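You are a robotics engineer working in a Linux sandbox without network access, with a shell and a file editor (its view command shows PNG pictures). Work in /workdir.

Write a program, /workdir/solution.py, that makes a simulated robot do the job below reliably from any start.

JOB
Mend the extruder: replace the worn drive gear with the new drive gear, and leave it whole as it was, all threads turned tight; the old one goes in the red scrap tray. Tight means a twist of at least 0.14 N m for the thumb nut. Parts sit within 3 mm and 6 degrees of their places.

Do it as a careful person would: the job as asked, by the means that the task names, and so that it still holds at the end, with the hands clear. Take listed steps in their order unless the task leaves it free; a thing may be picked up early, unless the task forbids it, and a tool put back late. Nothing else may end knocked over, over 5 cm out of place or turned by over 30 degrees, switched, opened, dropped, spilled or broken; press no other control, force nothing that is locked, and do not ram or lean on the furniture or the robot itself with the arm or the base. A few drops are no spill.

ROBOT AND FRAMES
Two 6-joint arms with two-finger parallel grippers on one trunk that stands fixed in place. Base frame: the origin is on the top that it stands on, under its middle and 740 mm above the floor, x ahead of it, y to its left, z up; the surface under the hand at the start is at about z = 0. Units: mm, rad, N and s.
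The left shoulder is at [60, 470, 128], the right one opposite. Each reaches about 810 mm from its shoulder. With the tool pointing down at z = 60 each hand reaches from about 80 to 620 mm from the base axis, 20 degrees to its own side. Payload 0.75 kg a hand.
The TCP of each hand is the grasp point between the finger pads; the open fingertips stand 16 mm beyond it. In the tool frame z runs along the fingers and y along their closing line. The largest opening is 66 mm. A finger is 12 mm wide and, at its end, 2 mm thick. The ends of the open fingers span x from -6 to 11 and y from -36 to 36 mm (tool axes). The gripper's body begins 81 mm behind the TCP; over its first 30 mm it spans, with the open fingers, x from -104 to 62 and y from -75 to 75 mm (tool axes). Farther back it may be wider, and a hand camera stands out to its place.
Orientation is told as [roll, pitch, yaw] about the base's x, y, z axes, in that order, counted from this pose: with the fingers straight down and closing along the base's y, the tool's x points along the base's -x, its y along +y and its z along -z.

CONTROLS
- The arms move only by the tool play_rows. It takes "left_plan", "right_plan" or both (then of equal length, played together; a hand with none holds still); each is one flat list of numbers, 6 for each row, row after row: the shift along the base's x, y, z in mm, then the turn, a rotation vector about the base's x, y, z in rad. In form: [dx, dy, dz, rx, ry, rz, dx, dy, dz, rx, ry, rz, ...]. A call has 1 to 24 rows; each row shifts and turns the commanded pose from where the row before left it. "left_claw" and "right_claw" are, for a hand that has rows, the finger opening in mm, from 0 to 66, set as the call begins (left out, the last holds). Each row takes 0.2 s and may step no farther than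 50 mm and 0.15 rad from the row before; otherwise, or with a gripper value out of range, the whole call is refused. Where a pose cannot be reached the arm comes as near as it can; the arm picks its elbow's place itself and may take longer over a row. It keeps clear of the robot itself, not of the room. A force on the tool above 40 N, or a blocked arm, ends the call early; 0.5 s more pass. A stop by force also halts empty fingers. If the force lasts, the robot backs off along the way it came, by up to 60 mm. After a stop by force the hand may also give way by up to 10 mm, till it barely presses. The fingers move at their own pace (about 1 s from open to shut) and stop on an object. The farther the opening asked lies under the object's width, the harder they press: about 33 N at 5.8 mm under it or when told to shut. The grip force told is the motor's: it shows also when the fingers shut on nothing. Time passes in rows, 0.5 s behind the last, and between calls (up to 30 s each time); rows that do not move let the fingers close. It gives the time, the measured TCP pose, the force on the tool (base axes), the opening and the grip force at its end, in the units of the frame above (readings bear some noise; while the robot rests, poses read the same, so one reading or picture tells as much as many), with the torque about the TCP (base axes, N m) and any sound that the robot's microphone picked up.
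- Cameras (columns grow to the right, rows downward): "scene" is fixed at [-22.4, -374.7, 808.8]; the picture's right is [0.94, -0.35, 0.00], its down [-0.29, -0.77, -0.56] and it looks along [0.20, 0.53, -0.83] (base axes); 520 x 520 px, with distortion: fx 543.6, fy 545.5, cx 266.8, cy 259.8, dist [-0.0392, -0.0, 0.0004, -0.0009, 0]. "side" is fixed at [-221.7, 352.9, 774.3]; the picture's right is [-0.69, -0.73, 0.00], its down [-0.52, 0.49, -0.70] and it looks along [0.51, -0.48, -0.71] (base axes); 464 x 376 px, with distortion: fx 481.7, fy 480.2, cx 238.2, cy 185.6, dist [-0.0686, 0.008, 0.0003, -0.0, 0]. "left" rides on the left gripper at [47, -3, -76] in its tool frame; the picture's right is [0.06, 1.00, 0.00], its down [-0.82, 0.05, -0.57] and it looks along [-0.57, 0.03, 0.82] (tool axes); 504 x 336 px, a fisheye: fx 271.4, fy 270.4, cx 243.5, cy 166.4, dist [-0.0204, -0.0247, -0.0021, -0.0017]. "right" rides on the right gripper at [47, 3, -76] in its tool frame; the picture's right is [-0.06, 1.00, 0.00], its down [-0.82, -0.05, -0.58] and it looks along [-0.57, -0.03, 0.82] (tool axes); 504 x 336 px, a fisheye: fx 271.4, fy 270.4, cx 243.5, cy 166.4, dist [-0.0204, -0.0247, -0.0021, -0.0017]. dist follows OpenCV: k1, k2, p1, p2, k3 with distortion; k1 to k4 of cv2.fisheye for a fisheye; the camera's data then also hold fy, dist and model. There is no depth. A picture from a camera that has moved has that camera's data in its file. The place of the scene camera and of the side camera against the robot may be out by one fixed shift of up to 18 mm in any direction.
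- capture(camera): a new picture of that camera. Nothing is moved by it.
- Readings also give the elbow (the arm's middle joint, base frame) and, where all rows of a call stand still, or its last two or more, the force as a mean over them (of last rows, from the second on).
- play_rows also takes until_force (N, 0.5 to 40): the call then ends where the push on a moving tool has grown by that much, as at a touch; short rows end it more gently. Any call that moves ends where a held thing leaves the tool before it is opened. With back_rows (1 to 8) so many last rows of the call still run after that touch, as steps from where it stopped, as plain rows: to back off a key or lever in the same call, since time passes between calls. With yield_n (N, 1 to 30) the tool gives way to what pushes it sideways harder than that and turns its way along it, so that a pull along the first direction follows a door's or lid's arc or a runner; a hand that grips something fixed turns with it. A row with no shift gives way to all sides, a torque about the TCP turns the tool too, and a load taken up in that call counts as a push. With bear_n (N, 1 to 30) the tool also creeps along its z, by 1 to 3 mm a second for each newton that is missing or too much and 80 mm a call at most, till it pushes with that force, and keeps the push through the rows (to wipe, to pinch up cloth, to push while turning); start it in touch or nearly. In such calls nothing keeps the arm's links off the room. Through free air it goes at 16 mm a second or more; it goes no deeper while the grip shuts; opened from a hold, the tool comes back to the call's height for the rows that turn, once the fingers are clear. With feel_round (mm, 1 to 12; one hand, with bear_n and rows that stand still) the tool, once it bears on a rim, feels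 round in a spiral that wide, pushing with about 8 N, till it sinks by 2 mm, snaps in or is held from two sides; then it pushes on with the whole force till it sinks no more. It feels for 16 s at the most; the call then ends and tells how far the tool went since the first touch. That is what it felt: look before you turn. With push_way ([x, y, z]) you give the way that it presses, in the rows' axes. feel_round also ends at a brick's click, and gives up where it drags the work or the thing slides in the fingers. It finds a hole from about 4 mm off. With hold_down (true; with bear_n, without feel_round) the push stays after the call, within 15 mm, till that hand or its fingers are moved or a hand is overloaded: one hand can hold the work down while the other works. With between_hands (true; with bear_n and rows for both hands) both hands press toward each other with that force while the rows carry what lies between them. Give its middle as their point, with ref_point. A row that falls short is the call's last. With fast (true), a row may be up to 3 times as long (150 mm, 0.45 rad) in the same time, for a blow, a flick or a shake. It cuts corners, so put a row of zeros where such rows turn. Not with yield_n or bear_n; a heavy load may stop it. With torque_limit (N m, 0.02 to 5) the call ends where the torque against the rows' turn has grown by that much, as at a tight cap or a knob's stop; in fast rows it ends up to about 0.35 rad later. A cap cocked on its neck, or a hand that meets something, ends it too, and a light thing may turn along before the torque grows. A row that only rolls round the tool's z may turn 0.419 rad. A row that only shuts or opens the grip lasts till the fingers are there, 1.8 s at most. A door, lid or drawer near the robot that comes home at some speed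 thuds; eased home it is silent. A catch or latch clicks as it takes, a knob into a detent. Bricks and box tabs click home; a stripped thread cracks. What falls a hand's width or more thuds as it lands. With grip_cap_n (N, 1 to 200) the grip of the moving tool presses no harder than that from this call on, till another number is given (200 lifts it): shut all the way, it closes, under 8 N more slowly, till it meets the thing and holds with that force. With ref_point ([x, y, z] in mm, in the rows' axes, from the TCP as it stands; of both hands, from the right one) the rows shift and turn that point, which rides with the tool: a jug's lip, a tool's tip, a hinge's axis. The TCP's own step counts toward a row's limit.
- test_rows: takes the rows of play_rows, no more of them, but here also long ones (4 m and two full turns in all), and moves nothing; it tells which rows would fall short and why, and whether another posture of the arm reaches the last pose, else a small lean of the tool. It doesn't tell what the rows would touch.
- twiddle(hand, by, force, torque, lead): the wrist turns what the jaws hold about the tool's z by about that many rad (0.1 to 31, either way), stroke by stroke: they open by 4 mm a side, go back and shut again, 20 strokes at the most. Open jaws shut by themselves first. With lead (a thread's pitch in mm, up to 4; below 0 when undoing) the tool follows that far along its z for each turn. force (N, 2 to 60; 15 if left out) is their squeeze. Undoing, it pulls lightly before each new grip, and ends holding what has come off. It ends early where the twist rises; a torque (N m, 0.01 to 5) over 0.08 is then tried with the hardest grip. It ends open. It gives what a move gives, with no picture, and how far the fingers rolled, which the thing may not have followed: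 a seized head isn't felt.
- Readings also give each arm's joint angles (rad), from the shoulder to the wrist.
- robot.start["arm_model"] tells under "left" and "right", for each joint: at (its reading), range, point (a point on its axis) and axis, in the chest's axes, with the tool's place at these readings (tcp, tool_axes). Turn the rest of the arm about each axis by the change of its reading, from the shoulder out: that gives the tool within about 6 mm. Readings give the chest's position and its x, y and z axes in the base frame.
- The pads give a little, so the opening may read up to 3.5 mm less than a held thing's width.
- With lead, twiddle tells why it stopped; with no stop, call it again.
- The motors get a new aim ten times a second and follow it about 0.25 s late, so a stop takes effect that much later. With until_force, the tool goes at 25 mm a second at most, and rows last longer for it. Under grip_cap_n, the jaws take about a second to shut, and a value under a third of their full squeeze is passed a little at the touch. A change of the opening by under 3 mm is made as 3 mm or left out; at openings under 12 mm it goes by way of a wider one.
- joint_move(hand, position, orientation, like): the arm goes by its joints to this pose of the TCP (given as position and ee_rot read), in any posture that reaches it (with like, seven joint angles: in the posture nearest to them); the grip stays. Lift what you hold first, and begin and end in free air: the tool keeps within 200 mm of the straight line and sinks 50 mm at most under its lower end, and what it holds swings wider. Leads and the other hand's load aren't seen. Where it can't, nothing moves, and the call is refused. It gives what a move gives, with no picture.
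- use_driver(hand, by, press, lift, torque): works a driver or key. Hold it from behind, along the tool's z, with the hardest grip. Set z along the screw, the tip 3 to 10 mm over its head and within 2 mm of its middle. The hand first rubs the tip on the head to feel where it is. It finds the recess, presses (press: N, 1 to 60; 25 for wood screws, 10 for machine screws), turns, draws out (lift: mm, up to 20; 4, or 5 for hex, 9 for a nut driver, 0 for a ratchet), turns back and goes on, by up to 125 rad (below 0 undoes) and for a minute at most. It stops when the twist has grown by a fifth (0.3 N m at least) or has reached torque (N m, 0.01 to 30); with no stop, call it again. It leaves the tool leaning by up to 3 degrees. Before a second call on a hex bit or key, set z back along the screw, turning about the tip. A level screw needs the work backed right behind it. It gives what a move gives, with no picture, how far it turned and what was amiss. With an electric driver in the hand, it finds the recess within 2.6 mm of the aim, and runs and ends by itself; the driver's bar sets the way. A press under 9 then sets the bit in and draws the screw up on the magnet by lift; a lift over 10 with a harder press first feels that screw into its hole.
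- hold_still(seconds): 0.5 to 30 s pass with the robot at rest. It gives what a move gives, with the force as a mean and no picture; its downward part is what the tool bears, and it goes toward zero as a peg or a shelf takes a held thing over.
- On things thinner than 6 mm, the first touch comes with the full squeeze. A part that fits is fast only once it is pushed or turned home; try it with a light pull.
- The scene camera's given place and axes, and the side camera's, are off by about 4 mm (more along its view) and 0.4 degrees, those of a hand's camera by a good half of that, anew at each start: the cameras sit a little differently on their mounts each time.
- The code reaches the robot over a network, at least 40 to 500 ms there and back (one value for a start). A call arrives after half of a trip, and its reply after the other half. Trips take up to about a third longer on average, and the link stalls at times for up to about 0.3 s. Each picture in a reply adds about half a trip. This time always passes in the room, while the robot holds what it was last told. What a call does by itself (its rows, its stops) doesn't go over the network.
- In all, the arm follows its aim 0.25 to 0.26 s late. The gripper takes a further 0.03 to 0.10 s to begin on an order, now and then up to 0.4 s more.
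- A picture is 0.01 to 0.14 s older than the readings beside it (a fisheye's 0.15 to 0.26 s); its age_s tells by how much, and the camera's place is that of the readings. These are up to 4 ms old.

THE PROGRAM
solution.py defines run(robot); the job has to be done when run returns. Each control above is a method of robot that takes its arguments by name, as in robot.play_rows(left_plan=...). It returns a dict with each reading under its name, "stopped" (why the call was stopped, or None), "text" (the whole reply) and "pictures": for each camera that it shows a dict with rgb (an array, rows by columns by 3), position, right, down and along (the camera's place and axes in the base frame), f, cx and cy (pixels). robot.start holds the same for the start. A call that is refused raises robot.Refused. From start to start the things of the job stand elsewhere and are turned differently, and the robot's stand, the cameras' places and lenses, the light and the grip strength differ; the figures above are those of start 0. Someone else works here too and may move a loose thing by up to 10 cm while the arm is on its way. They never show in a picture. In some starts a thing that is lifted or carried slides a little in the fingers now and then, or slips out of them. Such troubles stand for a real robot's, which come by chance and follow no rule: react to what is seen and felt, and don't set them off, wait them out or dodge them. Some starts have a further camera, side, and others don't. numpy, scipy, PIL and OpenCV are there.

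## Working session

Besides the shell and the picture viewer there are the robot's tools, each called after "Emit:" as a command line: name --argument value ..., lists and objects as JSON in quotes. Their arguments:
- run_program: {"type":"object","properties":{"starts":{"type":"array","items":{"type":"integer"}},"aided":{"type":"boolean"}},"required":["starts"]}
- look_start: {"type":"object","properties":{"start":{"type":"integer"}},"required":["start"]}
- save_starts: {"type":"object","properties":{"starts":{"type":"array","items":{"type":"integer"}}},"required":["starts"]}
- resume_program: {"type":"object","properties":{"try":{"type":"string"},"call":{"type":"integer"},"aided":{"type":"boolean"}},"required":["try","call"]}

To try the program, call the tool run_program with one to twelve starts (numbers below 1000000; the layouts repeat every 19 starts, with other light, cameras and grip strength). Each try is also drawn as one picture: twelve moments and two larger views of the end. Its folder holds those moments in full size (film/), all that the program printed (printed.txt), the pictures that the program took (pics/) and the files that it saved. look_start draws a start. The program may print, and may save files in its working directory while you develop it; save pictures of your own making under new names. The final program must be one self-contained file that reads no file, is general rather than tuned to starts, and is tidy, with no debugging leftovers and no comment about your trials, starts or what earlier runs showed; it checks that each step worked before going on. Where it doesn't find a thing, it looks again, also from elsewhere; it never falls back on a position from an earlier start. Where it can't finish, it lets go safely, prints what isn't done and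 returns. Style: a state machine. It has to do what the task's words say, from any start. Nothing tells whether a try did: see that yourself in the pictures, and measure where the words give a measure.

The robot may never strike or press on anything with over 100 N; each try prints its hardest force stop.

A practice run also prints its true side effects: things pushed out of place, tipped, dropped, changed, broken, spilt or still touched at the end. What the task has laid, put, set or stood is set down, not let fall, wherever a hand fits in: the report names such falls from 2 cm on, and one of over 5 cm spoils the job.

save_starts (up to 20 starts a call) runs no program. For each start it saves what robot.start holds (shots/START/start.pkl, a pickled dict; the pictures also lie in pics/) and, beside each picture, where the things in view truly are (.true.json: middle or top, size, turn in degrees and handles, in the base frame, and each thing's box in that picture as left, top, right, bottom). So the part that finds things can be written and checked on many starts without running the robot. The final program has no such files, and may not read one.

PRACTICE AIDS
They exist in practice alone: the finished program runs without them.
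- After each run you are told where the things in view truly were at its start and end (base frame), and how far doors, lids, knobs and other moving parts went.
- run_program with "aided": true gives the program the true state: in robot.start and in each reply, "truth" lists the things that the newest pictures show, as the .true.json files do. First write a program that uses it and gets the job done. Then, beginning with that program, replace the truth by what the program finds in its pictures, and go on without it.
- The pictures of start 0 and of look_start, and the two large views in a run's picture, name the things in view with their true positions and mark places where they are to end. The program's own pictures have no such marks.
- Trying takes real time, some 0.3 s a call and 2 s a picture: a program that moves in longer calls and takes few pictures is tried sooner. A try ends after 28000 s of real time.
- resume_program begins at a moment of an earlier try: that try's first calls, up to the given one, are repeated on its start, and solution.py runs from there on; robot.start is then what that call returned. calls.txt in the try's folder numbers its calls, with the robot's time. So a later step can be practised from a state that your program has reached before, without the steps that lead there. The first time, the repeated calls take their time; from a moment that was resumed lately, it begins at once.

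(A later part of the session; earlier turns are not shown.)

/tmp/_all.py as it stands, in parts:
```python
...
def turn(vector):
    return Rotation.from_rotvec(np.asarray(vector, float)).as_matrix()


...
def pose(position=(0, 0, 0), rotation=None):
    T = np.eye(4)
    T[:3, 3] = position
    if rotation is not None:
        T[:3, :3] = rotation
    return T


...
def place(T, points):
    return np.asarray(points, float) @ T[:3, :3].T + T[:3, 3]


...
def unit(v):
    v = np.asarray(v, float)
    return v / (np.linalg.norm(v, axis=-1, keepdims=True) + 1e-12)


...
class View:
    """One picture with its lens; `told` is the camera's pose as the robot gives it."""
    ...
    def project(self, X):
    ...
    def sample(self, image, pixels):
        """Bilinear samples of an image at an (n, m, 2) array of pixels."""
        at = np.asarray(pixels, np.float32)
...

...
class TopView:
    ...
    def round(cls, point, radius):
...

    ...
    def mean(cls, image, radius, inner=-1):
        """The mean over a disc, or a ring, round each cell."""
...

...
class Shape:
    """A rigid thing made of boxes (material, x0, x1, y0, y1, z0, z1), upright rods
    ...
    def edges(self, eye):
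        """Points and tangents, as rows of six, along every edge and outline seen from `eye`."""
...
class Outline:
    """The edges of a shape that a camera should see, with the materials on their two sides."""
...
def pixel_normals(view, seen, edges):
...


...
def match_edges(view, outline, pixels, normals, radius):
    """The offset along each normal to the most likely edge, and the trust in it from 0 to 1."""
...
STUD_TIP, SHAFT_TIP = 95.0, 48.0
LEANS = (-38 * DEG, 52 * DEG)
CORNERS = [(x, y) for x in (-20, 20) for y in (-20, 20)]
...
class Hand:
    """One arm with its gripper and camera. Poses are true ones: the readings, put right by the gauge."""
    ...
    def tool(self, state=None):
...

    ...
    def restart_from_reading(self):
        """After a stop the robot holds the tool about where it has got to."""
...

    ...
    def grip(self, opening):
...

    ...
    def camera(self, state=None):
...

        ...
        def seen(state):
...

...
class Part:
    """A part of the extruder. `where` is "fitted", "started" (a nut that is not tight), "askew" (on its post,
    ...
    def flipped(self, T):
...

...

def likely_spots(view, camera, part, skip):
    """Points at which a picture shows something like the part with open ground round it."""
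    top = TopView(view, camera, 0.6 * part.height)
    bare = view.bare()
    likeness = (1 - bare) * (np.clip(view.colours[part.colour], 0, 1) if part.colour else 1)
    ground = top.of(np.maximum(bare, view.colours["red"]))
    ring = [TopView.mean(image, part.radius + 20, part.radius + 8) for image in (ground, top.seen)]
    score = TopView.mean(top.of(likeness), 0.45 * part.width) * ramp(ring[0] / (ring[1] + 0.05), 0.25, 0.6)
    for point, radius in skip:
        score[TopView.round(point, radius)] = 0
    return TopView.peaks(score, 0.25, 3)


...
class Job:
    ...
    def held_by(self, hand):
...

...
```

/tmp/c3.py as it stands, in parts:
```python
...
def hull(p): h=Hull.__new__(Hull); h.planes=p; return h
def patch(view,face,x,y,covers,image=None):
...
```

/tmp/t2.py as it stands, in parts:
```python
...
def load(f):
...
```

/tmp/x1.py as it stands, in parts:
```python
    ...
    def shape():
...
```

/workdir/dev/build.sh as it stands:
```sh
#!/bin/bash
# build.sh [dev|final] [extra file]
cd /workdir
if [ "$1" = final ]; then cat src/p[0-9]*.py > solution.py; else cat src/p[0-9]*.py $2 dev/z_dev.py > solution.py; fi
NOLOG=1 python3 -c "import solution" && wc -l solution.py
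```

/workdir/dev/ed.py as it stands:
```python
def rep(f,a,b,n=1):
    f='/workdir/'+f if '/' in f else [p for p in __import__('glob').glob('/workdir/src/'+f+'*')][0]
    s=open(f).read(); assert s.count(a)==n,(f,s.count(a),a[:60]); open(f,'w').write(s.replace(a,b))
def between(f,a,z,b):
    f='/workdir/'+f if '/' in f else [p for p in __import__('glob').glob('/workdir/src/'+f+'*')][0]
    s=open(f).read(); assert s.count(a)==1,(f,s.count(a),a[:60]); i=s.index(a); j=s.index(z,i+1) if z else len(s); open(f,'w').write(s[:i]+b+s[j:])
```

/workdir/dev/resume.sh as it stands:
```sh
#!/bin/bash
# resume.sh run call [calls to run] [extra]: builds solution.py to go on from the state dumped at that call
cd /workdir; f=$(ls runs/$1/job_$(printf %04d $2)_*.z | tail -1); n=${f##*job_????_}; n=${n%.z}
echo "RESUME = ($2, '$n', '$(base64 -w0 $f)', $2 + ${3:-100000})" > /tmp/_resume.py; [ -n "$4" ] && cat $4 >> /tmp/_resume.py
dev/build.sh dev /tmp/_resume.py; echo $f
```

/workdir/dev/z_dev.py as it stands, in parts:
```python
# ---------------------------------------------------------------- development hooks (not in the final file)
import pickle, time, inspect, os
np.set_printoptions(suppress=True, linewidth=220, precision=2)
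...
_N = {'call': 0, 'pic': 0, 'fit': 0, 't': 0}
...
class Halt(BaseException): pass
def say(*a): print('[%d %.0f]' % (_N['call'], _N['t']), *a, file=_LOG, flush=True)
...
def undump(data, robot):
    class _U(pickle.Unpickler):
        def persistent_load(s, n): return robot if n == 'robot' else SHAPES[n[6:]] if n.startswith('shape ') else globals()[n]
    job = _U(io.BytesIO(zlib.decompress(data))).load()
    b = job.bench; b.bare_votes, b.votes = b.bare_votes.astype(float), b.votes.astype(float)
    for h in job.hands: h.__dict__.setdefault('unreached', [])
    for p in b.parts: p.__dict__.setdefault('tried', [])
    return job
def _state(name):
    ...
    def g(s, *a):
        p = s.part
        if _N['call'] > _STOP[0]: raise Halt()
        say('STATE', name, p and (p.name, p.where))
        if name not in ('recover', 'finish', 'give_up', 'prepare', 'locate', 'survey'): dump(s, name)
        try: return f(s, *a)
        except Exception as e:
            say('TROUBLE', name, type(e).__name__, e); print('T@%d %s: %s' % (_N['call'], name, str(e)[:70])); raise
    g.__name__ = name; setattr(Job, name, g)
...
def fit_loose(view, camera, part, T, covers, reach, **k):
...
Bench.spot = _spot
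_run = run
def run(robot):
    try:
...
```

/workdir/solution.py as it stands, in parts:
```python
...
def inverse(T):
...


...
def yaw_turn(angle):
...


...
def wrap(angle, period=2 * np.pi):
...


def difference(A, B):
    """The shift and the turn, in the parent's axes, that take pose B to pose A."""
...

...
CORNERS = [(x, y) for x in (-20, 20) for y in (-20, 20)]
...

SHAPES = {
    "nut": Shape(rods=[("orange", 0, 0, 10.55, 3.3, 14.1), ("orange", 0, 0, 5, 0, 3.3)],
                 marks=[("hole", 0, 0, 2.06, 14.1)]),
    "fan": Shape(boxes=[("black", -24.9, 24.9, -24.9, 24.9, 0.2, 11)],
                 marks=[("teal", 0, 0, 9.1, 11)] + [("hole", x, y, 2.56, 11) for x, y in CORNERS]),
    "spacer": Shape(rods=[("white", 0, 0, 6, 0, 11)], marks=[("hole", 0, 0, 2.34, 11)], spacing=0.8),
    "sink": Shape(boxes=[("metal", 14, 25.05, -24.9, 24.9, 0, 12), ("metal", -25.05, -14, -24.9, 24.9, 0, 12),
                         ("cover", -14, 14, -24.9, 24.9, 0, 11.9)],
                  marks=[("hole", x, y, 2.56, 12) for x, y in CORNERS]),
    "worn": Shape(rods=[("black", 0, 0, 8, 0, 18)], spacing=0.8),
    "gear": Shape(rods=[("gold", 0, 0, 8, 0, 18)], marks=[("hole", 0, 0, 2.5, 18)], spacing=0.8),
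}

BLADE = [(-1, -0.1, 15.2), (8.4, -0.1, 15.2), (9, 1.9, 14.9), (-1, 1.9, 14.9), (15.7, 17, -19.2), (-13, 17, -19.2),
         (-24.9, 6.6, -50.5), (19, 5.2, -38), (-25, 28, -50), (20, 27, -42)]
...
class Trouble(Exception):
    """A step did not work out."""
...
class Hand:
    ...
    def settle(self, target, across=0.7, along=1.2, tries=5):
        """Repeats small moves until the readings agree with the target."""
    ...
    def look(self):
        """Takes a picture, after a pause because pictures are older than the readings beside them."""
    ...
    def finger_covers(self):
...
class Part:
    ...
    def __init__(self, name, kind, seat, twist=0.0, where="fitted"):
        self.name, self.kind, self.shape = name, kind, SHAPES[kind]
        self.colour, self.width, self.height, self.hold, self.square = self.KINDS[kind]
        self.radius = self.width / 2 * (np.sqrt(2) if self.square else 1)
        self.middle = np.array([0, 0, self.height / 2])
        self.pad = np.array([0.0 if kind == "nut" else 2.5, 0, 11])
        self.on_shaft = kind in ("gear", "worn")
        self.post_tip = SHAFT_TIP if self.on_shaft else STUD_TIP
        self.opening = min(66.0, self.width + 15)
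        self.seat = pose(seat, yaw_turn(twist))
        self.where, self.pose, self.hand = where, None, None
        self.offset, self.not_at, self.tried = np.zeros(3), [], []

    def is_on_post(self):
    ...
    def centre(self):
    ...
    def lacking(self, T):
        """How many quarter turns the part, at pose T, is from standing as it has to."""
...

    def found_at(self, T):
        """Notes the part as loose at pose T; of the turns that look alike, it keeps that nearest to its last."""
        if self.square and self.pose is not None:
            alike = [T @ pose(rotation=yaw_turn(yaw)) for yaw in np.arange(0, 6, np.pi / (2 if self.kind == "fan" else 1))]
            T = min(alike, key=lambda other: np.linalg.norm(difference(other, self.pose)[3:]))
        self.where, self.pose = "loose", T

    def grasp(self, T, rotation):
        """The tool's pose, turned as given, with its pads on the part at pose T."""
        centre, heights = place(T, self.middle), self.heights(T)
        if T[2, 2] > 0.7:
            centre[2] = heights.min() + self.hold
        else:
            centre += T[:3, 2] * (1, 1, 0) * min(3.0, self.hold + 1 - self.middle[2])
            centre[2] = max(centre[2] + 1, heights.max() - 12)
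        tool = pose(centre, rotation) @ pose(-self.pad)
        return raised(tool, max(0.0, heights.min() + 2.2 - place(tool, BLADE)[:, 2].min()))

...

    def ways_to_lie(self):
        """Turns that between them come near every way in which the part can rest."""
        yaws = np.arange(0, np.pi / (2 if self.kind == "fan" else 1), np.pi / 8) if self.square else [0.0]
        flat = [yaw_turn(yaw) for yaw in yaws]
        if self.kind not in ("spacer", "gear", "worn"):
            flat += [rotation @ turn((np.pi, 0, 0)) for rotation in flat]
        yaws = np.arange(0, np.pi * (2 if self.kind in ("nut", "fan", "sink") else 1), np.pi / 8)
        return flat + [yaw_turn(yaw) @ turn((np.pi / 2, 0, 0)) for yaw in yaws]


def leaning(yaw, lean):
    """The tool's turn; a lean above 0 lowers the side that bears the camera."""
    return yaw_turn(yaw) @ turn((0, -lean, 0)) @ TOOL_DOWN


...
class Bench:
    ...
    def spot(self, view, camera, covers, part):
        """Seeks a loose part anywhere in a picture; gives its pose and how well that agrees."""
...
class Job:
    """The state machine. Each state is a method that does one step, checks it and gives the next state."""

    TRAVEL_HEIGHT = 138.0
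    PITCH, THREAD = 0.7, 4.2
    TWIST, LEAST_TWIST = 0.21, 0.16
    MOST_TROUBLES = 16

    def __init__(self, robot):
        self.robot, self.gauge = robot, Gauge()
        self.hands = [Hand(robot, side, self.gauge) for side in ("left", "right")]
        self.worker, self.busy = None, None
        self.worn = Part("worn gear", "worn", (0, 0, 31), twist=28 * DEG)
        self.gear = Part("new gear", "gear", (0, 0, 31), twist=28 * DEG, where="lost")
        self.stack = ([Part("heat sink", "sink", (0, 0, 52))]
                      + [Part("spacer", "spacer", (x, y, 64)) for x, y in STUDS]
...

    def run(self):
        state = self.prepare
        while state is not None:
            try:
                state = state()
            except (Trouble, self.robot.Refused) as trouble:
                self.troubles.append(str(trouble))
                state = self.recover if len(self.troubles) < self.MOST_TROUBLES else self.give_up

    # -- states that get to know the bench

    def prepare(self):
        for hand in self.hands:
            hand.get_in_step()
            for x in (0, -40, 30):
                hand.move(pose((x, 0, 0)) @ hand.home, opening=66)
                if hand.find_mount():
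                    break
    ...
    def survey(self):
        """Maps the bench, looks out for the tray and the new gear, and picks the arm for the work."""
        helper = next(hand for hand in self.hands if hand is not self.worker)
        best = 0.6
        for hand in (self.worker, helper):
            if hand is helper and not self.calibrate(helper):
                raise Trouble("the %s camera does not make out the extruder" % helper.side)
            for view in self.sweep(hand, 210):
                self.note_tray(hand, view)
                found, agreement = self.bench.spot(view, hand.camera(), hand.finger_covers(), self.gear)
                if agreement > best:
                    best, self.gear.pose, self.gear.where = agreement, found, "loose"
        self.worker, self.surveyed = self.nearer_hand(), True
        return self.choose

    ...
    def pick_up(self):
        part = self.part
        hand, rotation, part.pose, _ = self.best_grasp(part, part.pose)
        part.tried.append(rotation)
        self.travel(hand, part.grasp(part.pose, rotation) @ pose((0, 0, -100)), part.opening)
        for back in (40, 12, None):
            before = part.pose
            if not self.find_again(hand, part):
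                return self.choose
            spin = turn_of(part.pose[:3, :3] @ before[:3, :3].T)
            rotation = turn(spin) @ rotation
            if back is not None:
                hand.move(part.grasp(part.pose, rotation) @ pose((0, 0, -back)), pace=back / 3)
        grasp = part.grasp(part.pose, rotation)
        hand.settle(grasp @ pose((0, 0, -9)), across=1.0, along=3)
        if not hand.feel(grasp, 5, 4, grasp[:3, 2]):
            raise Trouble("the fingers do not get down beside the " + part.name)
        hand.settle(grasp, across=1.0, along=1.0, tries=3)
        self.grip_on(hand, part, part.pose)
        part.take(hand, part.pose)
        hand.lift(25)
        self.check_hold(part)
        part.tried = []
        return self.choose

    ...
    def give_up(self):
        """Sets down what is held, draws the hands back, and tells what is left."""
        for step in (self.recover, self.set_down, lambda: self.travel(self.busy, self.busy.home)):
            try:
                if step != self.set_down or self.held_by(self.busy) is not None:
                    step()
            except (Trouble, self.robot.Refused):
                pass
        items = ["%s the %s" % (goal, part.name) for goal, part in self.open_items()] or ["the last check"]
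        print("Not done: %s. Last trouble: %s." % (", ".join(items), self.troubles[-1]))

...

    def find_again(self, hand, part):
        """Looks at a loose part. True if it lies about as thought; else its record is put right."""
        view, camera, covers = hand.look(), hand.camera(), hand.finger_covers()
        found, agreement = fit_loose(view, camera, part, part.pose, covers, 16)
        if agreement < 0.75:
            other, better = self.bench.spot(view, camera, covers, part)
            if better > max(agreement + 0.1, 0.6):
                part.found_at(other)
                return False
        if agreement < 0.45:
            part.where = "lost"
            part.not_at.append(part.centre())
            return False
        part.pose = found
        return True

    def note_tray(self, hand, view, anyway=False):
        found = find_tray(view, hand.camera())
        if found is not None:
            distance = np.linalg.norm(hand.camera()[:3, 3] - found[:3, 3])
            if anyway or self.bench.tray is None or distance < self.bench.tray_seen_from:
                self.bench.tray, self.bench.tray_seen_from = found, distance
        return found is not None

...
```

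View /tmp/v.png

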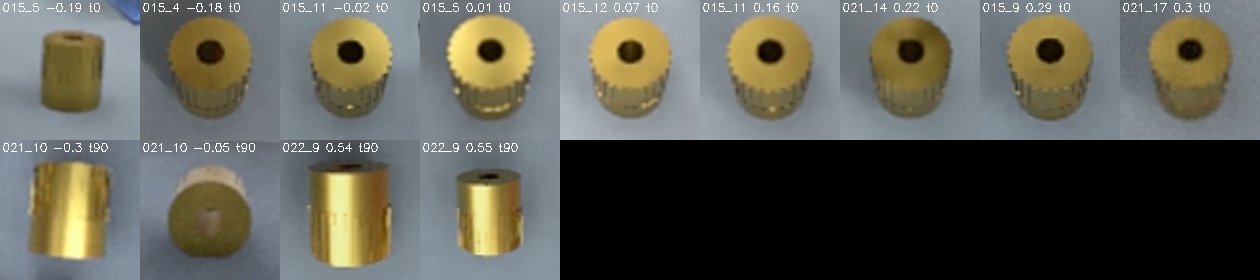

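```bash
cd /workdir; cat > /tmp/c5.py <<'E'
exec(open('/tmp/c3.py').read().split('R={}')[0])
R={}
for x in D:
    if x['kind']!='gear': continue
    v=View(x['pic']); seen=x['seen']; cov=[(hull(p),w) for p,w in x['covers']]
    top=-unit(place(seen,[0,0,9]))@seen[:3,2]; face=seen@pose((0,0,18)) if top>0 else seen@pose((0,0,0),turn((np.pi,0,0)))
    dist=np.linalg.norm(face[:3,3]); cos=-unit(face[:3,3])@face[:3,2]
    if cos>0.6:
        a=np.arange(208)*2*np.pi/208; r=np.arange(7.1,8.3,.25)[:,None]
        s,ok=patch(v,face,np.cos(a)*r,np.sin(a)*r,cov); rim=np.log(s+20).mean(0); rim=(rim-ndimage.gaussian_filter1d(rim,4,axis=0,mode='wrap'))*ok.all(0)[:,None]
        rim=np.tanh(rim/(2*rim.std(0)))
        P=(np.abs(np.fft.rfft(rim,axis=0))**2).sum(1); val=P[25:28].max()/np.mean(np.r_[P[17:23],P[30:36]])
        R.setdefault(('top' if top>0 else 'bottom','lying' if 45<x['tilt']<135 else 'flat','mid' if dist<115 else 'far' if dist<150 else 'vfar'),[]).append((round(float(val),1),x['run'][1:3]+'_'+x['run'][9:]))
    if cos<0.75:
        m=Shape(rods=[('gold',0,0,7.7,0,18)]); o=Outline(v,m,seen,cov); e=o.edges[np.abs(o.edges[:,5])>.9]; o.before,o.after=[q[np.abs(o.edges[:,5])>.9] for q in (o.before,o.after)]
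        px,n=pixel_normals(v,seen,e); off,tr=match_edges(v,o,px,n,3); sg=np.sign(((px-v.project(place(seen,e[:,:3]*(0,0,1))))*n).sum(1)); w=off*sg*dist/v.focal[0]
        print(x['run'],x['fit'],round(x['tilt']),int(dist),'cos %.2f'%cos,[round(float(w[(e[:,2]>z)&(e[:,2]<z+3)].mean()),2) for z in range(0,18,3)])
for key in sorted(R): r=sorted(R[key]); print(key,len(r),r[:7],r[len(r)//2][0])
E
python3 /tmp/c5.py 2>&1 | grep -v Warn; python3 - <<'E'
import json,glob
o=[]
for n in range(19):
    for f in glob.glob('/workdir/shots/%d/pics/*.true.json'%n):
        j=json.load(open(f)); j=j if isinstance(j,list) else [v for v in j.values() if isinstance(v,list)][0]
        t=[t.get('tilt') for t in j if 'new' in t['name']]
        if t: o.append(t[0]); break
print(o)
E
```

```text
021_start10 67 90 190 cos 0.13 [-0.03, 0.1, 0.33, -0.22, -0.05, 0.21]
021_start10 68 90 136 cos 0.01 [0.28, -0.09, 0.34, 0.05, 0.14, 0.18]
021_start10 69 90 108 cos -0.08 [0.05, 0.14, 0.01, 0.1, -0.0, 0.21]
022_start9 10 90 242 cos 0.24 [0.13, 0.09, -0.23, 0.3, 0.26, -0.06]
022_start9 11 90 163 cos 0.18 [0.08, 0.01, -0.08, 0.13, -0.03, 0.15]
022_start9 12 90 138 cos 0.27 [0.13, 0.04, 0.01, -0.11, -0.0, -0.42]
022_start9 13 90 186 cos 0.38 [0.0, -0.08, -0.22, 0.21, 0.35, 0.3]
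022_start9 14 90 130 cos 0.27 [0.19, 0.13, 0.08, 0.0, 0.37, -0.38]
022_start9 15 90 103 cos 0.17 [0.05, 0.0, 0.18, 0.36, 0.45, 0.19]
015_start1 57 0 127 cos 0.73 [0.27, 0.31, 0.39, 0.27, -0.22, 0.09]
015_start1 58 0 102 cos 0.64 [0.21, -0.03, 0.18, 0.26, 0.44, -0.03]
015_start1 60 0 128 cos 0.72 [0.19, 0.04, 0.4, 0.42, 0.48, 0.24]
015_start1 61 0 101 cos 0.66 [0.24, 0.27, 0.35, 0.42, 0.37, 0.65]
015_start9 60 0 127 cos 0.74 [0.15, -0.4, -0.03, 0.4, 0.44, 0.3]
015_start9 61 0 102 cos 0.68 [0.22, 0.21, 0.24, 0.3, 0.5, 0.27]
('bottom', 'flat', 'far') 1 [(2.1, '22_9')] 2.1
('bottom', 'flat', 'vfar') 2 [(0.9, '22_9'), (1.7, '22_9')] 1.7
('top', 'flat', 'far') 32 [(6.7, '15_5'), (7.2, '15_1'), (9.6, '21_14'), (11.2, '21_16'), (12.0, '15_9'), (12.6, '21_17'), (18.9, '15_1')] 62.2
('top', 'flat', 'mid') 30 [(4.2, '21_14'), (7.4, '21_16'), (9.2, '15_9'), (10.2, '15_1'), (11.6, '21_17'), (14.6, '15_4'), (16.7, '15_1')] 68.6
('top', 'flat', 'vfar') 36 [(1.1, '15_12'), (1.2, '22_9'), (1.6, '22_9'), (1.9, '15_1'), (2.2, '15_5'), (2.3, '15_1'), (2.3, '15_9')] 7.8
('top', 'lying', 'far') 1 [(1.1, '21_10')] 1.1
('top', 'lying', 'mid') 1 [(0.8, '21_10')] 0.8
('top', 'lying', 'vfar') 1 [(0.2, '21_10')] 0.2
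[0, 0, 0, 0, 0, 0, 0, 0, 0, 0, 90, 0, 0, 0, 0, 0, 0, 0, 0]
```

```bash
cd /workdir; python3 - <<'E'
import sys; sys.path.insert(0,'dev')
from ed import *
rep('p40',"def likely_spots(",'''def face_signs(view, seen, part, covers):
    """Reads the end face of a part that is turned to the camera. Gives whether the pose takes it for the top,
    how much it looks like the top (above 1: it does), and whether its fins run crosswise; None if it shows badly."""
    top = seen[:3, 2] @ place(seen, part.middle) < 0
    face = (seen if top else part.flipped(seen)) @ pose((0, 0, part.height))
    if unit(face[:3, 3]) @ face[:3, 2] > -0.6 or np.linalg.norm(face[:3, 3]) > 150:
        return None

    def colours(x, y):
        points = place(face, np.stack(np.broadcast_arrays(x, y, 0.0), axis=-1))
        pixels = view.project(points.reshape(-1, 3)).reshape(points.shape[:2] + (2,))
        return np.log(view.sample(view.rgb, pixels) + 20)

    angles = np.linspace(0, 2 * np.pi, 208, endpoint=False)

    def rings(*radii):
        return colours(np.outer(radii, np.cos(angles)), np.outer(radii, np.sin(angles)))

    if part.kind == "fan":  # a teal hub
        return top, np.median(rings(2, 4, 6) @ (-1, 1, 0)) / 0.25, False
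    if part.kind == "nut":  # no collar
        steps = np.abs(np.diff(rings(3.8, 4.4, 5, 5.6, 6.2, 6.8).mean(axis=2), 2, axis=0)).max(axis=0)
        return top, 0.08 / np.percentile(steps, 80), False
    if part.kind == "sink":  # fins
        span = np.arange(-12, 12, 0.5)
        light = colours(span[:, None], span).mean(axis=2)
        ripples = [np.abs(np.fft.rfft(np.diff(light.mean(axis=axis), prepend=0)[1:]))[6:9].max() for axis in (1, 0)]
        return top, max(ripples) / 0.4, ripples[1] > ripples[0]
    rim = rings(7.1, 7.35, 7.6, 7.85, 8.1).mean(axis=0)  # teeth
    rim -= ndimage.gaussian_filter1d(rim, 4, axis=0, mode="wrap")
    power = (np.abs(np.fft.rfft(np.tanh(rim / (2 * rim.std(axis=0))), axis=0)) ** 2).sum(axis=1)
    return top, power[GEAR_TEETH - 1:GEAR_TEETH + 2].max() / power[GEAR_TEETH + np.r_[-9:-3, 4:10]].mean() / 3.6, False


def likely_spots(''')
rep('p40',"def face_signs(view, seen, part, covers):","def face_signs(view, seen, part):")
rep('p20',"LEANS = (","GEAR_TEETH = 26\nLEANS = (")
E
cat > /tmp/c6.py <<'E'
import sys; sys.path.insert(0,'/workdir/dev')
from lib import *
D=pickle.load(open('/tmp/faces.pkl','rb')); R={}
for x in D:
    r=face_signs(View(x['pic']),x['seen'],Part('',x['kind'],(0,0,0)))
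    if r: R.setdefault((x['kind'],'top' if r[0] else 'bottom',round(x['tilt']/90)),[]).append((round(float(r[1]),2),'%s_%s/%d%s'%(x['run'][1:3],x['run'][9:],x['fit'],'X'*bool(r[2]))))
for key in sorted(R): r=sorted(R[key]); print(key,len(r),' '.join('%s:%s'%q for q in r[:6]),'med',r[len(r)//2][0], [q for q in r if 'X' in q[1]][:6])
E
python3 /tmp/c6.py
```

```text
('fan', 'bottom', 1) 2 0.13:22_9/62 0.16:22_9/61 med 0.16 []
('fan', 'bottom', 2) 1 0.16:22_9/68 med 0.16 []
('fan', 'top', 0) 43 2.09:21_18/127 2.1:21_18/130 2.17:21_8/136 2.32:22_9/53 2.34:22_9/52 2.42:15_4/112 med 2.8 []
('gear', 'bottom', 2) 1 0.57:22_9/21 med 0.57 []
('gear', 'top', 0) 62 1.16:21_14/63 1.86:15_5/65 2.01:15_1/60 2.05:21_16/67 2.56:15_9/61 2.67:21_14/62 med 17.27 []
('gear', 'top', 1) 2 0.22:21_10/75 0.29:21_10/74 med 0.29 []
('nut', 'bottom', 2) 1 0.24:22_9/47 med 0.24 []
('nut', 'top', 0) 79 0.97:21_3/141 0.97:21_3/160 1.22:21_17/141 1.29:15_1/145 1.39:21_15/146 1.42:15_6/120 med 2.94 []
('sink', 'bottom', 0) 2 3.42:21_10/102X 3.51:21_10/101X med 3.51 [(3.42, '21_10/102X'), (3.51, '21_10/101X')]
('sink', 'bottom', 1) 2 0.04:22_9/94 0.05:22_9/93X med 0.05 [(0.05, '22_9/93X')]
('sink', 'bottom', 2) 3 0.03:22_9/101X 0.04:21_10/114X 0.07:21_10/115 med 0.04 [(0.03, '22_9/101X'), (0.04, '21_10/114X')]
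('sink', 'top', 0) 46 3.81:21_0/94 5.17:21_14/79 5.54:15_6/76 5.88:15_2/96 6.83:21_14/80 7.6:15_4/74 med 11.56 []
```

```bash
cd /workdir; python3 - <<'E'
import sys; sys.path.insert(0,'dev')
from ed import *
rep('p40',"0.08 / np.percentile(steps, 80)","0.13 / np.percentile(steps, 80)")
rep('p40',"max(ripples) / 0.4","max(ripples) / 0.3")
rep('p40',"np.diff(light.mean(axis=axis), prepend=0)[1:]","np.diff(light.mean(axis=axis))")
between('p40',"    def found_at(self","    def grasp(self",'''    def found_at(self, T):
        """Notes the part as loose at pose T. Of the turns that have the same outline, it keeps that nearest
        to its last; which of them is true stays in doubt until the part has been seen from near."""
        if self.pose is not None:
            last = self.pose[:3, :3]
            if self.kind != "nut" and T[:3, 2] @ last[:, 2] < 0:
                T = self.flipped(T)
            between = T[:3, :3].T @ last
            spin = np.arctan2(between[1, 0] - between[0, 1], between[0, 0] + between[1, 1])
            T = T @ pose(rotation=yaw_turn(spin - self.square * wrap(spin, np.pi / 2)))
        self.where, self.pose, self.in_doubt = "loose", T, self.kind not in ("spacer", "worn")

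''')
rep('p40',"self.where, self.pose, self.hand = where, None, None","self.where, self.pose, self.hand, self.in_doubt = where, None, None, False")
between('p40',"    def ways_to_lie(self","def leaning(",'''    def ways_to_lie(self):
        """Turns that between them come near the outline of every way in which the part can rest."""
        flat = [yaw_turn(yaw) for yaw in np.arange(4 if self.square else 1) * np.pi / 8]
        flat += [turn((np.pi, 0, 0))] * (self.kind == "nut")
        yaws = np.arange(16 if self.kind == "nut" else 8) * np.pi / 8
        return flat + [yaw_turn(yaw) @ turn((np.pi / 2, 0, 0)) for yaw in yaws]


''')
between('p20','SHAPES = {','BLADE = ','''SHAPES = {
    "nut": Shape(rods=[("orange", 0, 0, 10.55, 3.3, 14.1), ("orange", 0, 0, 5, 0, 3.3)],
                 marks=[("hole", 0, 0, 2.06, z) for z in (0, 14.1)]),
    "fan": Shape(boxes=[("black", -24.9, 24.9, -24.9, 24.9, 0.2, 11)],
                 marks=[("teal", 0, 0, 9.1, 11)] + [("hole", x, y, 2.56, z) for x, y in CORNERS for z in (0.2, 11)]),
    "spacer": Shape(rods=[("white", 0, 0, 6, 0, 11)], marks=[("hole", 0, 0, 2.34, z) for z in (0, 11)], spacing=0.8),
    "sink": Shape(boxes=[("metal", 14, 25.05, -24.9, 24.9, 0, 12), ("metal", -25.05, -14, -24.9, 24.9, 0, 12),
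                         ("cover", -14, 14, -24.9, 24.9, 0, 11.9)],
                  marks=[("hole", x, y, 2.56, z) for x, y in CORNERS for z in (0, 12)]),
    "worn": Shape(rods=[("black", 0, 0, 8, 0, 18)], spacing=0.8),
    "gear": Shape(rods=[("gold", 0, 0, 8, 0, 18)], marks=[("hole", 0, 0, 2.5, z) for z in (0, 18)], spacing=0.8),
}

''')
rep('p50',"""        best = 0.6
        for hand in (self.worker, helper):""","""        sightings = [(None, 0.6)]
        for hand in (self.worker, helper):""")
rep('p50',"""                found, agreement = self.bench.spot(view, hand.camera(), hand.finger_covers(), self.gear)
                if agreement > best:
                    best, self.gear.pose, self.gear.where = agreement, found, "loose"
""","""                sightings.append(self.bench.spot(view, hand.camera(), hand.finger_covers(), self.gear))
        found = max(sightings, key=lambda sighting: sighting[1])[0]
        if found is not None:
            self.gear.found_at(found)
""")
rep('p50',"""        for back in (40, 12, None):
            before = part.pose
            if not self.find_again(hand, part):
                return self.choose
""","""        signs = []
        for back in (40, 12, None):
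            before, view = part.pose, hand.look()
            if not self.find_again(hand, part, view):
                return self.choose
            signs.append(face_signs(view, inverse(hand.camera()) @ part.pose, part))
""")
rep('p50',"""        grasp = part.grasp(part.pose, rotation)
        hand.settle(grasp @""","""        self.check_side(part, [sign for sign in signs if sign is not None])
        grasp = part.grasp(part.pose, rotation)
        hand.settle(grasp @""")
rep('p50',"        self.find_again(hand, part)\n","        self.find_again(hand, part, hand.look())\n")
between('p50',"    def find_again(self","    def note_tray",'''    def find_again(self, hand, part, view):
        """Looks at a loose part. True if it lies about as thought; else its record is put right."""
        camera, covers, before = hand.camera(), hand.finger_covers(), part.pose
        found, agreement = fit_loose(view, camera, part, before, covers, 16)
        if agreement < 0.75:
            other, better = self.bench.spot(view, camera, covers, part)
            if better > max(agreement + 0.1, 0.6):
                part.found_at(other)
                return np.linalg.norm(difference(part.pose, before) / (8, 8, 8, 0.3, 0.3, 0.3)) < 1
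        if agreement < 0.45:
            part.where = "lost"
            part.not_at.append(part.centre())
            return False
        part.pose = found
        return True

    @staticmethod
    def check_side(part, signs):
        """Tells from near views of its face whether a part that was found lies the way round that it is thought to."""
        if part.in_doubt and signs:
            looks_like_top = np.mean([likeness for _, likeness, _ in signs]) > 1
            taken_for_top, _, crosswise = signs[-1]
            if looks_like_top != taken_for_top:
                part.pose = part.flipped(part.pose)
                raise Trouble("the %s lies the other way up" % part.name)
            if looks_like_top and crosswise:
                part.pose = part.pose @ pose(rotation=yaw_turn(np.pi / 2))
                raise Trouble("the %s lies crosswise" % part.name)
            part.in_doubt = part.lacking(part.pose) > 0

''')
rep('p50',"    MOST_TROUBLES = 16\n","    MOST_TROUBLES, MOST_STEPS = 20, 300\n")
between('p50',"    def run(self):","    # -- states that get",'''    def run(self):
        state = self.prepare
        for _ in range(self.MOST_STEPS):
            try:
                state = state()
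            except (Trouble, self.robot.Refused) as trouble:
                self.troubles.append(str(trouble))
                state = self.recover
            if state is None:
                return
            if len(self.troubles) >= self.MOST_TROUBLES:
                break
        self.give_up()

''')
rep('p50','''print("Not done: %s. Last trouble: %s." % (", ".join(items), self.troubles[-1]))''','''print("Not done: %s. Last trouble: %s." % (", ".join(items), (["too many steps"] + self.troubles)[-1]))''')
rep('dev/z_dev.py',"p.__dict__.setdefault('tried', [])","p.__dict__.setdefault('tried', []); p.__dict__.setdefault('in_doubt', p.kind == 'gear')")
rep('dev/z_dev.py',"_run = run\n","""_cs = Job.check_side
def _side(part, signs):
    say('  side', part.name, part.in_doubt, [(bool(a), round(float(b), 2), bool(c)) for a, b, c in signs]); _cs(part, signs)
Job.check_side = staticmethod(_side)
_gi = Job.grip_on
def _gripon(s, hand, part, T):
    if s.robot.truth and not part.is_on_post():
        t = min(s.robot.truth, key=lambda t: np.linalg.norm(np.array(t.get('centre', (1e3, 0, 0))) - place(T, part.middle)))
        say('  TRUE', t['name'], t['centre'], t.get('tilt'), 'thought', place(T, part.middle).round(1), round(np.degrees(np.arccos(np.clip(T[2, 2], -1, 1)))))
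    _gi(s, hand, part, T)
Job.grip_on = _gripon
_fi = Job.finish
def _finish(s):
    _fi(s)
    T = {}
    for n in ('scene', 'side', 'left', 'right'):
        if n in s.robot.start['pictures']:
            for t in s.robot.capture(camera=n).get('truth') or []: T[t['name'], tuple(t.get('centre', ()))] = t
    bad = [(t['name'], t['tilt']) for t in T.values() if t.get('tilt', 0) > 3 and any(w in t['name'] for w in ('new', 'sink', 'fan', 'nut'))]
    if bad: print('TILTED', bad)
_finish.__name__ = 'finish'; Job.finish = _finish
_run = run
""")
E
dev/build.sh dev; grep -n "def mask_extruder" -B3 solution.py | head -5; dev/resume.sh 021_start14 638 400
```

```text
2064 solution.py
1120-        self.tray, self.tray_seen_from = None, np.inf
1121-        self.bare_votes, self.votes = np.zeros((2,) + TopView.GRID.shape[:2])
1122-
1123:    def mask_extruder(self, view, camera):
2065 solution.py
runs/021_start14/job_0638_pick_up.z
```

Emit:
resume_program --try "021_start14" --call 638 --aided true

```text
start 14: the program ran to its end; ended at 1588 s after 401 calls; force stops 0; side effects: none; picture: runs/023_start14/film.png
truly, at the start (base frame, mm): new drive gear middle [124.0, 147.0, 9.0], turned -146.0 degrees; heat sink middle [255.0, 80.0, 58.0], turned -90.0 degrees; spacer middle [275.0, 60.0, 69.0], turned -90.0 degrees; spacer middle [235.0, 100.0, 69.0], turned -90.0 degrees; cooling fan middle [255.0, 80.0, 80.0], turned -90.0 degrees; thumb nut middle [275.0, 60.0, 93.0], turned -90.0 degrees; thumb nut middle [235.0, 100.0, 93.0], turned -90.0 degrees; red scrap tray top [316.0, -153.0, 4.0], turned -107.0 degrees; extruder leaflet middle [458.0, 172.0, 133.0], turned -97.0 degrees; scrap tray middle [316.0, -153.0, 14.0], turned -107.0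 degrees
truly, at the end (base frame, mm): new drive gear middle [255.0, 80.0, 40.0], turned -139.0 degrees; heat sink middle [255.0, 80.0, 58.0], turned -90.0 degrees; spacer middle [276.0, 59.0, 69.0], turned -90.0 degrees; spacer middle [235.0, 99.0, 69.0], turned 113.0 degrees; cooling fan middle [255.0, 79.0, 80.0], turned -90.0 degrees; thumb nut middle [275.0, 60.0, 93.0], turned 69.0 degrees; thumb nut middle [235.0, 100.0, 93.0], turned 71.0 degrees; worn drive gear middle [317.0, -157.0, 13.0], turned -80.0 degrees; red scrap tray top [316.0, -153.0, 4.0], turned -107.0 degrees; extruder leaflet middle [458.0, 172.0, 133.0], turned -97.0 degrees; scrap tray middle [316.0, -153.0, 14.0], turned -107.0 degrees; spider abdomen middle [274.0, -694.0, 54.0], turned 0.0 degrees
```

```bash
cd /workdir; cat > dev/x_drop.py <<'E'

import inspect as _insp
_DROP = {'rng': None, 'job': None, 'left': None, 'n': 0}
_ji = Job.__init__
def _jinit(s, robot):
    _ji(s, robot); _DROP['job'] = s; _DROP['rng'] = np.random.default_rng(int(abs(robot.start['left_position'][0] * 1e3 + robot.start['right_position'][1] * 10)))
Job.__init__ = _jinit; Job.MOST_TROUBLES = 40; Job.MOST_STEPS = 500
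_pl = Hand.play
def _play(s, commands, opening=None, **o):
    job, rng = _DROP['job'], _DROP['rng']; part = job and job.held_by(s)
    names = [f.function for f in _insp.stack()[1:5]]
    if part and 'travel' in names and len(commands) > 8 and _DROP['n'] < DROPS and rng.random() < CHANCE:
        m = int(len(commands) * rng.uniform(*WHEN)); m = min(max(m, 1), len(commands) - 3); _DROP['n'] += 1
        _pl(s, commands[:m]); _pl(s, commands[m:m + 3], min(66, s.opening + 14)); s.restart_from_reading(); s.grip(0)
        s.stopped = 'DROP ' + part.name; say('DROP', part.name, s.tool()[:3, 3]); return
    _pl(s, commands, opening, **o)
Hand.play = _play
_rc = Job.recover
def _recover(s):
    if len(s.troubles) > 3 and len(set(s.troubles[-4:])) == 1: print('HALT'); raise Halt()
    return _rc(s)
Job.recover = _recover
E
(echo "DROPS, CHANCE, WHEN = 5, 0.35, (0.2, 0.9)"; cat dev/x_drop.py) > /tmp/x.py
python3 - <<'E'
import sys; sys.path.insert(0,'dev')
from ed import *
rep('dev/z_dev.py',"print('T@%d %s: %s' % (_N['call'], name, str(e)[:70]))","print('T@%d %s: %s' % (_N['call'], name, re.sub('the .* arm was stopped: (stopped in row)?', '', str(e))[:60]))")
rep('dev/z_dev.py',"import pickle, time, inspect, os","import pickle, time, inspect, os, re")
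E
dev/build.sh dev /tmp/x.py
```

```text
2087 solution.py
```

Emit:
run_program --starts '[29,21,22,26,30,35]' --aided true

```text
start 29: the program ran to its end; ended at 2553 s after 1424 calls; force stops 0; side effects: none; picture: runs/024_start29/film.png
truly, at the start (base frame, mm): new drive gear middle [230.0, 148.0, 7.0], turned -119.0 degrees; heat sink middle [255.0, 80.0, 58.0], turned -90.0 degrees; spacer middle [235.0, 100.0, 69.0], turned -90.0 degrees; cooling fan middle [255.0, 80.0, 80.0], turned -90.0 degrees; thumb nut middle [275.0, 60.0, 93.0], turned -90.0 degrees; thumb nut middle [235.0, 100.0, 93.0], turned -90.0 degrees; red scrap tray top [161.0, -100.0, 4.0], turned -96.0 degrees; scrap tray middle [161.0, -100.0, 14.0], turned -96.0 degrees; extruder leaflet middle [584.0, 113.0, 133.0], turned -82.0 degrees
truly, at the end (base frame, mm): heat sink middle [256.0, 80.0, 58.0], turned -90.0 degrees; spacer middle [236.0, 100.0, 69.0], turned -89.0 degrees; cooling fan middle [256.0, 79.0, 80.0], turned -90.0 degrees; thumb nut middle [275.0, 60.0, 93.0], turned 65.0 degrees; thumb nut middle [235.0, 100.0, 93.0], turned 71.0 degrees; worn drive gear middle [162.0, -101.0, 13.0], turned -83.0 degrees; red scrap tray top [161.0, -99.0, 4.0], turned -96.0 degrees; scrap tray middle [161.0, -99.0, 14.0], turned -96.0 degrees; spider abdomen middle [273.0, -694.0, 54.0], turned 0.0 degrees; extruder leaflet middle [585.0, 113.0, 133.0], turned -82.0 degrees
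T@551 set_down: DROP new gear
T@604 pick_up: the new gear lies the other way up
T@666 set_down: DROP new gear
T@753 pick_up: the new gear lies the other way up
T@815 set_down: DROP new gear
T@895 set_down: DROP new gear
T@959 fit: DROP new gear
The new gear is fitted, the extruder is whole and tight, and the worn gear lies in the tray.

start 21: the program ran to its end; ended at 974 s after 649 calls; force stops 0; side effects: ex gear is still touched; picture: runs/024_start21/film.png
truly, at the start (base frame, mm): new drive gear middle [98.0, -105.0, 9.0], turned -117.0 degrees; heat sink middle [255.0, -20.0, 58.0], turned -90.0 degrees; spacer middle [275.0, -40.0, 69.0], turned -90.0 degrees; spacer middle [235.0, 0.0, 69.0], turned -90.0 degrees; cooling fan middle [255.0, -20.0, 80.0], turned -90.0 degrees; thumb nut middle [275.0, -40.0, 93.0], turned -90.0 degrees; thumb nut middle [235.0, 0.0, 93.0], turned -90.0 degrees; red scrap tray top [368.0, -98.0, 4.0], turned -103.0 degrees; extruder leaflet middle [543.0, 37.0, 133.0], turned -87.0 degrees; scrap tray middle [368.0, -98.0, 14.0], turned -103.0 degrees; oil can middle [650.0, -320.0, 93.0], turned -70.0 degrees
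truly, at the end (base frame, mm): new drive gear middle [241.0, -20.0, 38.0], turned 3.0 degrees; heat sink middle [109.0, -208.0, 6.0], turned -90.0 degrees; spacer middle [181.0, -256.0, 6.0], turned -90.0 degrees; spacer middle [195.0, -181.0, 6.0], turned -90.0 degrees; cooling fan middle [252.0, -254.0, 6.0], turned -90.0 degrees; thumb nut middle [193.0, -207.0, 7.0], turned 163.0 degrees; thumb nut middle [305.0, -165.0, 7.0], turned 134.0 degrees; worn drive gear middle [370.0, -98.0, 13.0], turned 169.0 degrees; red scrap tray top [368.0, -98.0, 4.0], turned -103.0 degrees; scrap tray middle [368.0, -98.0, 14.0], turned -103.0 degrees; extruder leaflet middle [543.0, 37.0, 133.0], turned -87.0 degrees
T@149 set_down: DROP thumb nut
T@249 set_down: DROP thumb nut
T@320 set_down: DROP spacer
T@468 fit: DROP new gear
T@493 fit: DROP new gear
T@591 search: the new gear is not to be seen
T@609 lift_off: the fingers do not get down beside the new gear
T@622 lift_off: the fingers do not get down beside the new gear
T@636 lift_off: the fingers do not get down beside the new gear
T@649 lift_off: the fingers do not get down beside the new gear
HALT

start 22: the program ran to its end; ended at 882 s after 548 calls; force stops 0; side effects: none; picture: runs/024_start22/film.png
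truly, at the start (base frame, mm): new drive gear middle [304.0, 50.0, 9.0], turned 67.0 degrees; heat sink middle [155.0, 80.0, 58.0], turned -90.0 degrees; cooling fan middle [155.0, 80.0, 80.0], turned -90.0 degrees; thumb nut middle [175.0, 60.0, 93.0], turned -90.0 degrees; thumb nut middle [135.0, 100.0, 93.0], turned -90.0 degrees; red scrap tray top [161.0, -61.0, 4.0], turned 30.0 degrees; extruder leaflet middle [473.0, 110.0, 133.0], turned -82.0 degrees; spider abdomen middle [174.0, -694.0, 54.0], turned 0.0 degrees; long spider leg middle [182.0, -764.0, 43.0], turned 0.0 degrees; pen pot middle [550.0, -674.0, 49.0], turned -90.0 degrees; oil can middle [550.0, -220.0, 93.0], turned -70.0 degrees
truly, at the end (base frame, mm): new drive gear middle [304.0, 50.0, 9.0], turned 67.0 degrees; heat sink middle [294.0, -37.0, 6.0], turned -90.0 degrees; spacer middle [256.0, 249.0, 6.0], turned -90.0 degrees; spacer middle [207.0, 259.0, 6.0], turned -90.0 degrees; cooling fan middle [270.0, 153.0, 6.0], turned -90.0 degrees; thumb nut middle [266.0, 299.0, 7.0], turned 48.0 degrees; thumb nut middle [221.0, 214.0, 7.0], turned 155.0 degrees; worn drive gear middle [155.0, 80.0, 40.0], turned -84.0 degrees; red scrap tray top [161.0, -61.0, 4.0], turned 30.0 degrees; scrap tray middle [161.0, -61.0, 14.0], turned 30.0 degrees; oil can middle [550.0, -220.0, 93.0], turned -70.0 degrees; spider abdomen middle [174.0, -694.0, 54.0], turned 0.0 degrees; extruder leaflet middle [473.0, 110.0, 133.0], turned -82.0 degrees
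T@253 set_down: DROP thumb nut
T@316 set_down: DROP spacer
T@413 lift_off:  3 (left hand): the held thing left the tool; the commanded 
T@539 pick_up: there is no way to grasp the worn gear
T@542 pick_up: there is no way to grasp the worn gear
T@545 pick_up: there is no way to grasp the worn gear
T@548 pick_up: there is no way to grasp the worn gear
HALT

start 26: the program ran to its end; ended at 806 s after 519 calls; force stops 0; side effects: ex worn was dropped, not set down; picture: runs/024_start26/film.png
truly, at the start (base frame, mm): new drive gear middle [92.0, 84.0, 9.0], turned -18.0 degrees; heat sink middle [255.0, 80.0, 58.0], turned -90.0 degrees; spacer middle [275.0, 60.0, 69.0], turned -90.0 degrees; spacer middle [235.0, 100.0, 69.0], turned -90.0 degrees; cooling fan middle [255.0, 80.0, 80.0], turned -90.0 degrees; thumb nut middle [275.0, 60.0, 93.0], turned -90.0 degrees; thumb nut middle [235.0, 100.0, 93.0], turned -90.0 degrees; red scrap tray top [158.0, -23.0, 4.0], turned -99.0 degrees; extruder leaflet middle [469.0, 183.0, 133.0], turned -107.0 degrees; scrap tray middle [158.0, -23.0, 14.0], turned -99.0 degrees
truly, at the end (base frame, mm): new drive gear middle [229.0, 32.0, 7.0], turned 84.0 degrees; heat sink middle [291.0, 331.0, 6.0], turned -90.0 degrees; spacer middle [147.0, 283.0, 6.0], turned -89.0 degrees; cooling fan middle [132.0, 163.0, 6.0], turned -90.0 degrees; thumb nut middle [195.0, 270.0, 7.0], turned 112.0 degrees; thumb nut middle [181.0, 221.0, 7.0], turned 112.0 degrees; worn drive gear middle [175.0, -33.0, 11.0], turned 100.0 degrees; red scrap tray top [157.0, -28.0, 4.0], turned -99.0 degrees; scrap tray middle [157.0, -28.0, 14.0], turned -99.0 degrees; extruder leaflet middle [469.0, 183.0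, 133.0], turned -107.0 degrees; spider abdomen middle [273.0, -694.0, 54.0], turned 0.0 degrees
T@431 scrap: DROP worn gear
T@464 scrap: DROP worn gear
T@491 fit: DROP new gear
T@510 pick_up: there is no way to grasp the new gear
T@513 pick_up: there is no way to grasp the new gear
T@516 pick_up: there is no way to grasp the new gear
T@519 pick_up: there is no way to grasp the new gear
HALT

start 30: the program ran to its end; ended at 3206 s after 1874 calls; force stops 0; side effects: none; picture: runs/024_start30/film.png
truly, at the start (base frame, mm): new drive gear middle [170.0, 69.0, 9.0], turned -173.0 degrees; heat sink middle [255.0, -20.0, 58.0], turned -90.0 degrees; spacer middle [275.0, -40.0, 69.0], turned -90.0 degrees; spacer middle [235.0, 0.0, 69.0], turned -90.0 degrees; cooling fan middle [255.0, -20.0, 80.0], turned -90.0 degrees; thumb nut middle [275.0, -40.0, 93.0], turned -90.0 degrees; thumb nut middle [235.0, 0.0, 93.0], turned -90.0 degrees; red scrap tray top [360.0, 13.0, 4.0], turned 50.0 degrees; scrap tray middle [360.0, 13.0, 14.0], turned 50.0 degrees; extruder leaflet middle [577.0, 48.0, 133.0], turned -84.0 degrees; oil can middle [650.0, -320.0, 93.0], turned -70.0 degrees
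truly, at the end (base frame, mm): heat sink middle [256.0, -20.0, 58.0], turned -90.0 degrees; spacer middle [235.0, 1.0, 69.0], turned -67.0 degrees; spacer middle [276.0, -40.0, 69.0], turned -29.0 degrees; cooling fan middle [255.0, -20.0, 80.0], turned -90.0 degrees; thumb nut middle [275.0, -40.0, 93.0], turned 152.0 degrees; thumb nut middle [235.0, 0.0, 93.0], turned 77.0 degrees; worn drive gear middle [359.0, 12.0, 13.0], turned -73.0 degrees; red scrap tray top [360.0, 13.0, 4.0], turned 50.0 degrees; scrap tray middle [360.0, 13.0, 14.0], turned 50.0 degrees
T@357 set_down: DROP spacer
T@547 fit: DROP heat sink
T@645 search: the heat sink is not to be seen
T@660 lift_off: the fingers did not close on the heat sink
T@759 search: the heat sink is not to be seen
T@774 lift_off: the fingers did not close on the heat sink
T@873 search: the heat sink is not to be seen
T@889 lift_off: the fingers did not close on the heat sink
T@988 search: the heat sink is not to be seen
T@1003 lift_off: the fingers did not close on the heat sink
T@1102 search: the heat sink is not to be seen
T@1112 lift_off: the extruder cannot be made out
T@1127 lift_off: the fingers did not close on the heat sink
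T@1226 search: the heat sink is not to be seen
T@1243 lift_off: the fingers did not close on the heat sink
T@1382 fit: DROP spacer
T@1464 fit: DROP fan
T@1674 set_down: DROP thumb nut
The new gear is fitted, the extruder is whole and tight, and the worn gear lies in the tray.

start 35: the program ran to its end; ended at 857 s after 509 calls; force stops 0; side effects: none; picture: runs/024_start35/film.png
truly, at the start (base frame, mm): new drive gear middle [325.0, 180.0, 9.0], turned -139.0 degrees; heat sink middle [255.0, -20.0, 58.0], turned -90.0 degrees; spacer middle [275.0, -40.0, 69.0], turned -90.0 degrees; spacer middle [235.0, 0.0, 69.0], turned -90.0 degrees; cooling fan middle [255.0, -20.0, 80.0], turned -90.0 degrees; thumb nut middle [275.0, -40.0, 93.0], turned -90.0 degrees; thumb nut middle [235.0, 0.0, 93.0], turned -90.0 degrees; red scrap tray top [235.0, -164.0, 4.0], turned 60.0 degrees; extruder leaflet middle [491.0, 24.0, 133.0], turned -83.0 degrees; scrap tray middle [235.0, -164.0, 14.0], turned 60.0 degrees
truly, at the end (base frame, mm): new drive gear middle [286.0, 127.0, 7.0], turned -83.0 degrees; heat sink middle [303.0, -281.0, 6.0], turned -90.0 degrees; spacer middle [231.0, -280.0, 6.0], turned -85.0 degrees; spacer middle [134.0, -173.0, 6.0], turned -90.0 degrees; cooling fan middle [111.0, -240.0, 6.0], turned -91.0 degrees; thumb nut middle [184.0, -253.0, 7.0], turned 160.0 degrees; thumb nut middle [221.0, -80.0, 7.0], turned -97.0 degrees; worn drive gear middle [235.0, -167.0, 13.0], turned -73.0 degrees; red scrap tray top [235.0, -164.0, 4.0], turned 60.0 degrees; extruder leaflet middle [491.0, 24.0, 133.0], turned -83.0 degrees; scrap tray middle [235.0, -164.0, 14.0], turned 60.0 degrees
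T@151 set_down: DROP thumb nut
T@285 set_down:  16 (right hand): the held thing left the tool; the commande
T@465 set_down: DROP new gear
T@499 set_down: a pose is out of the right arm's reach
T@503 recover: a pose is out of the right arm's reach
T@507 recover: a pose is out of the right arm's reach
T@509 recover: a pose is out of the right arm's reach
HALT
```

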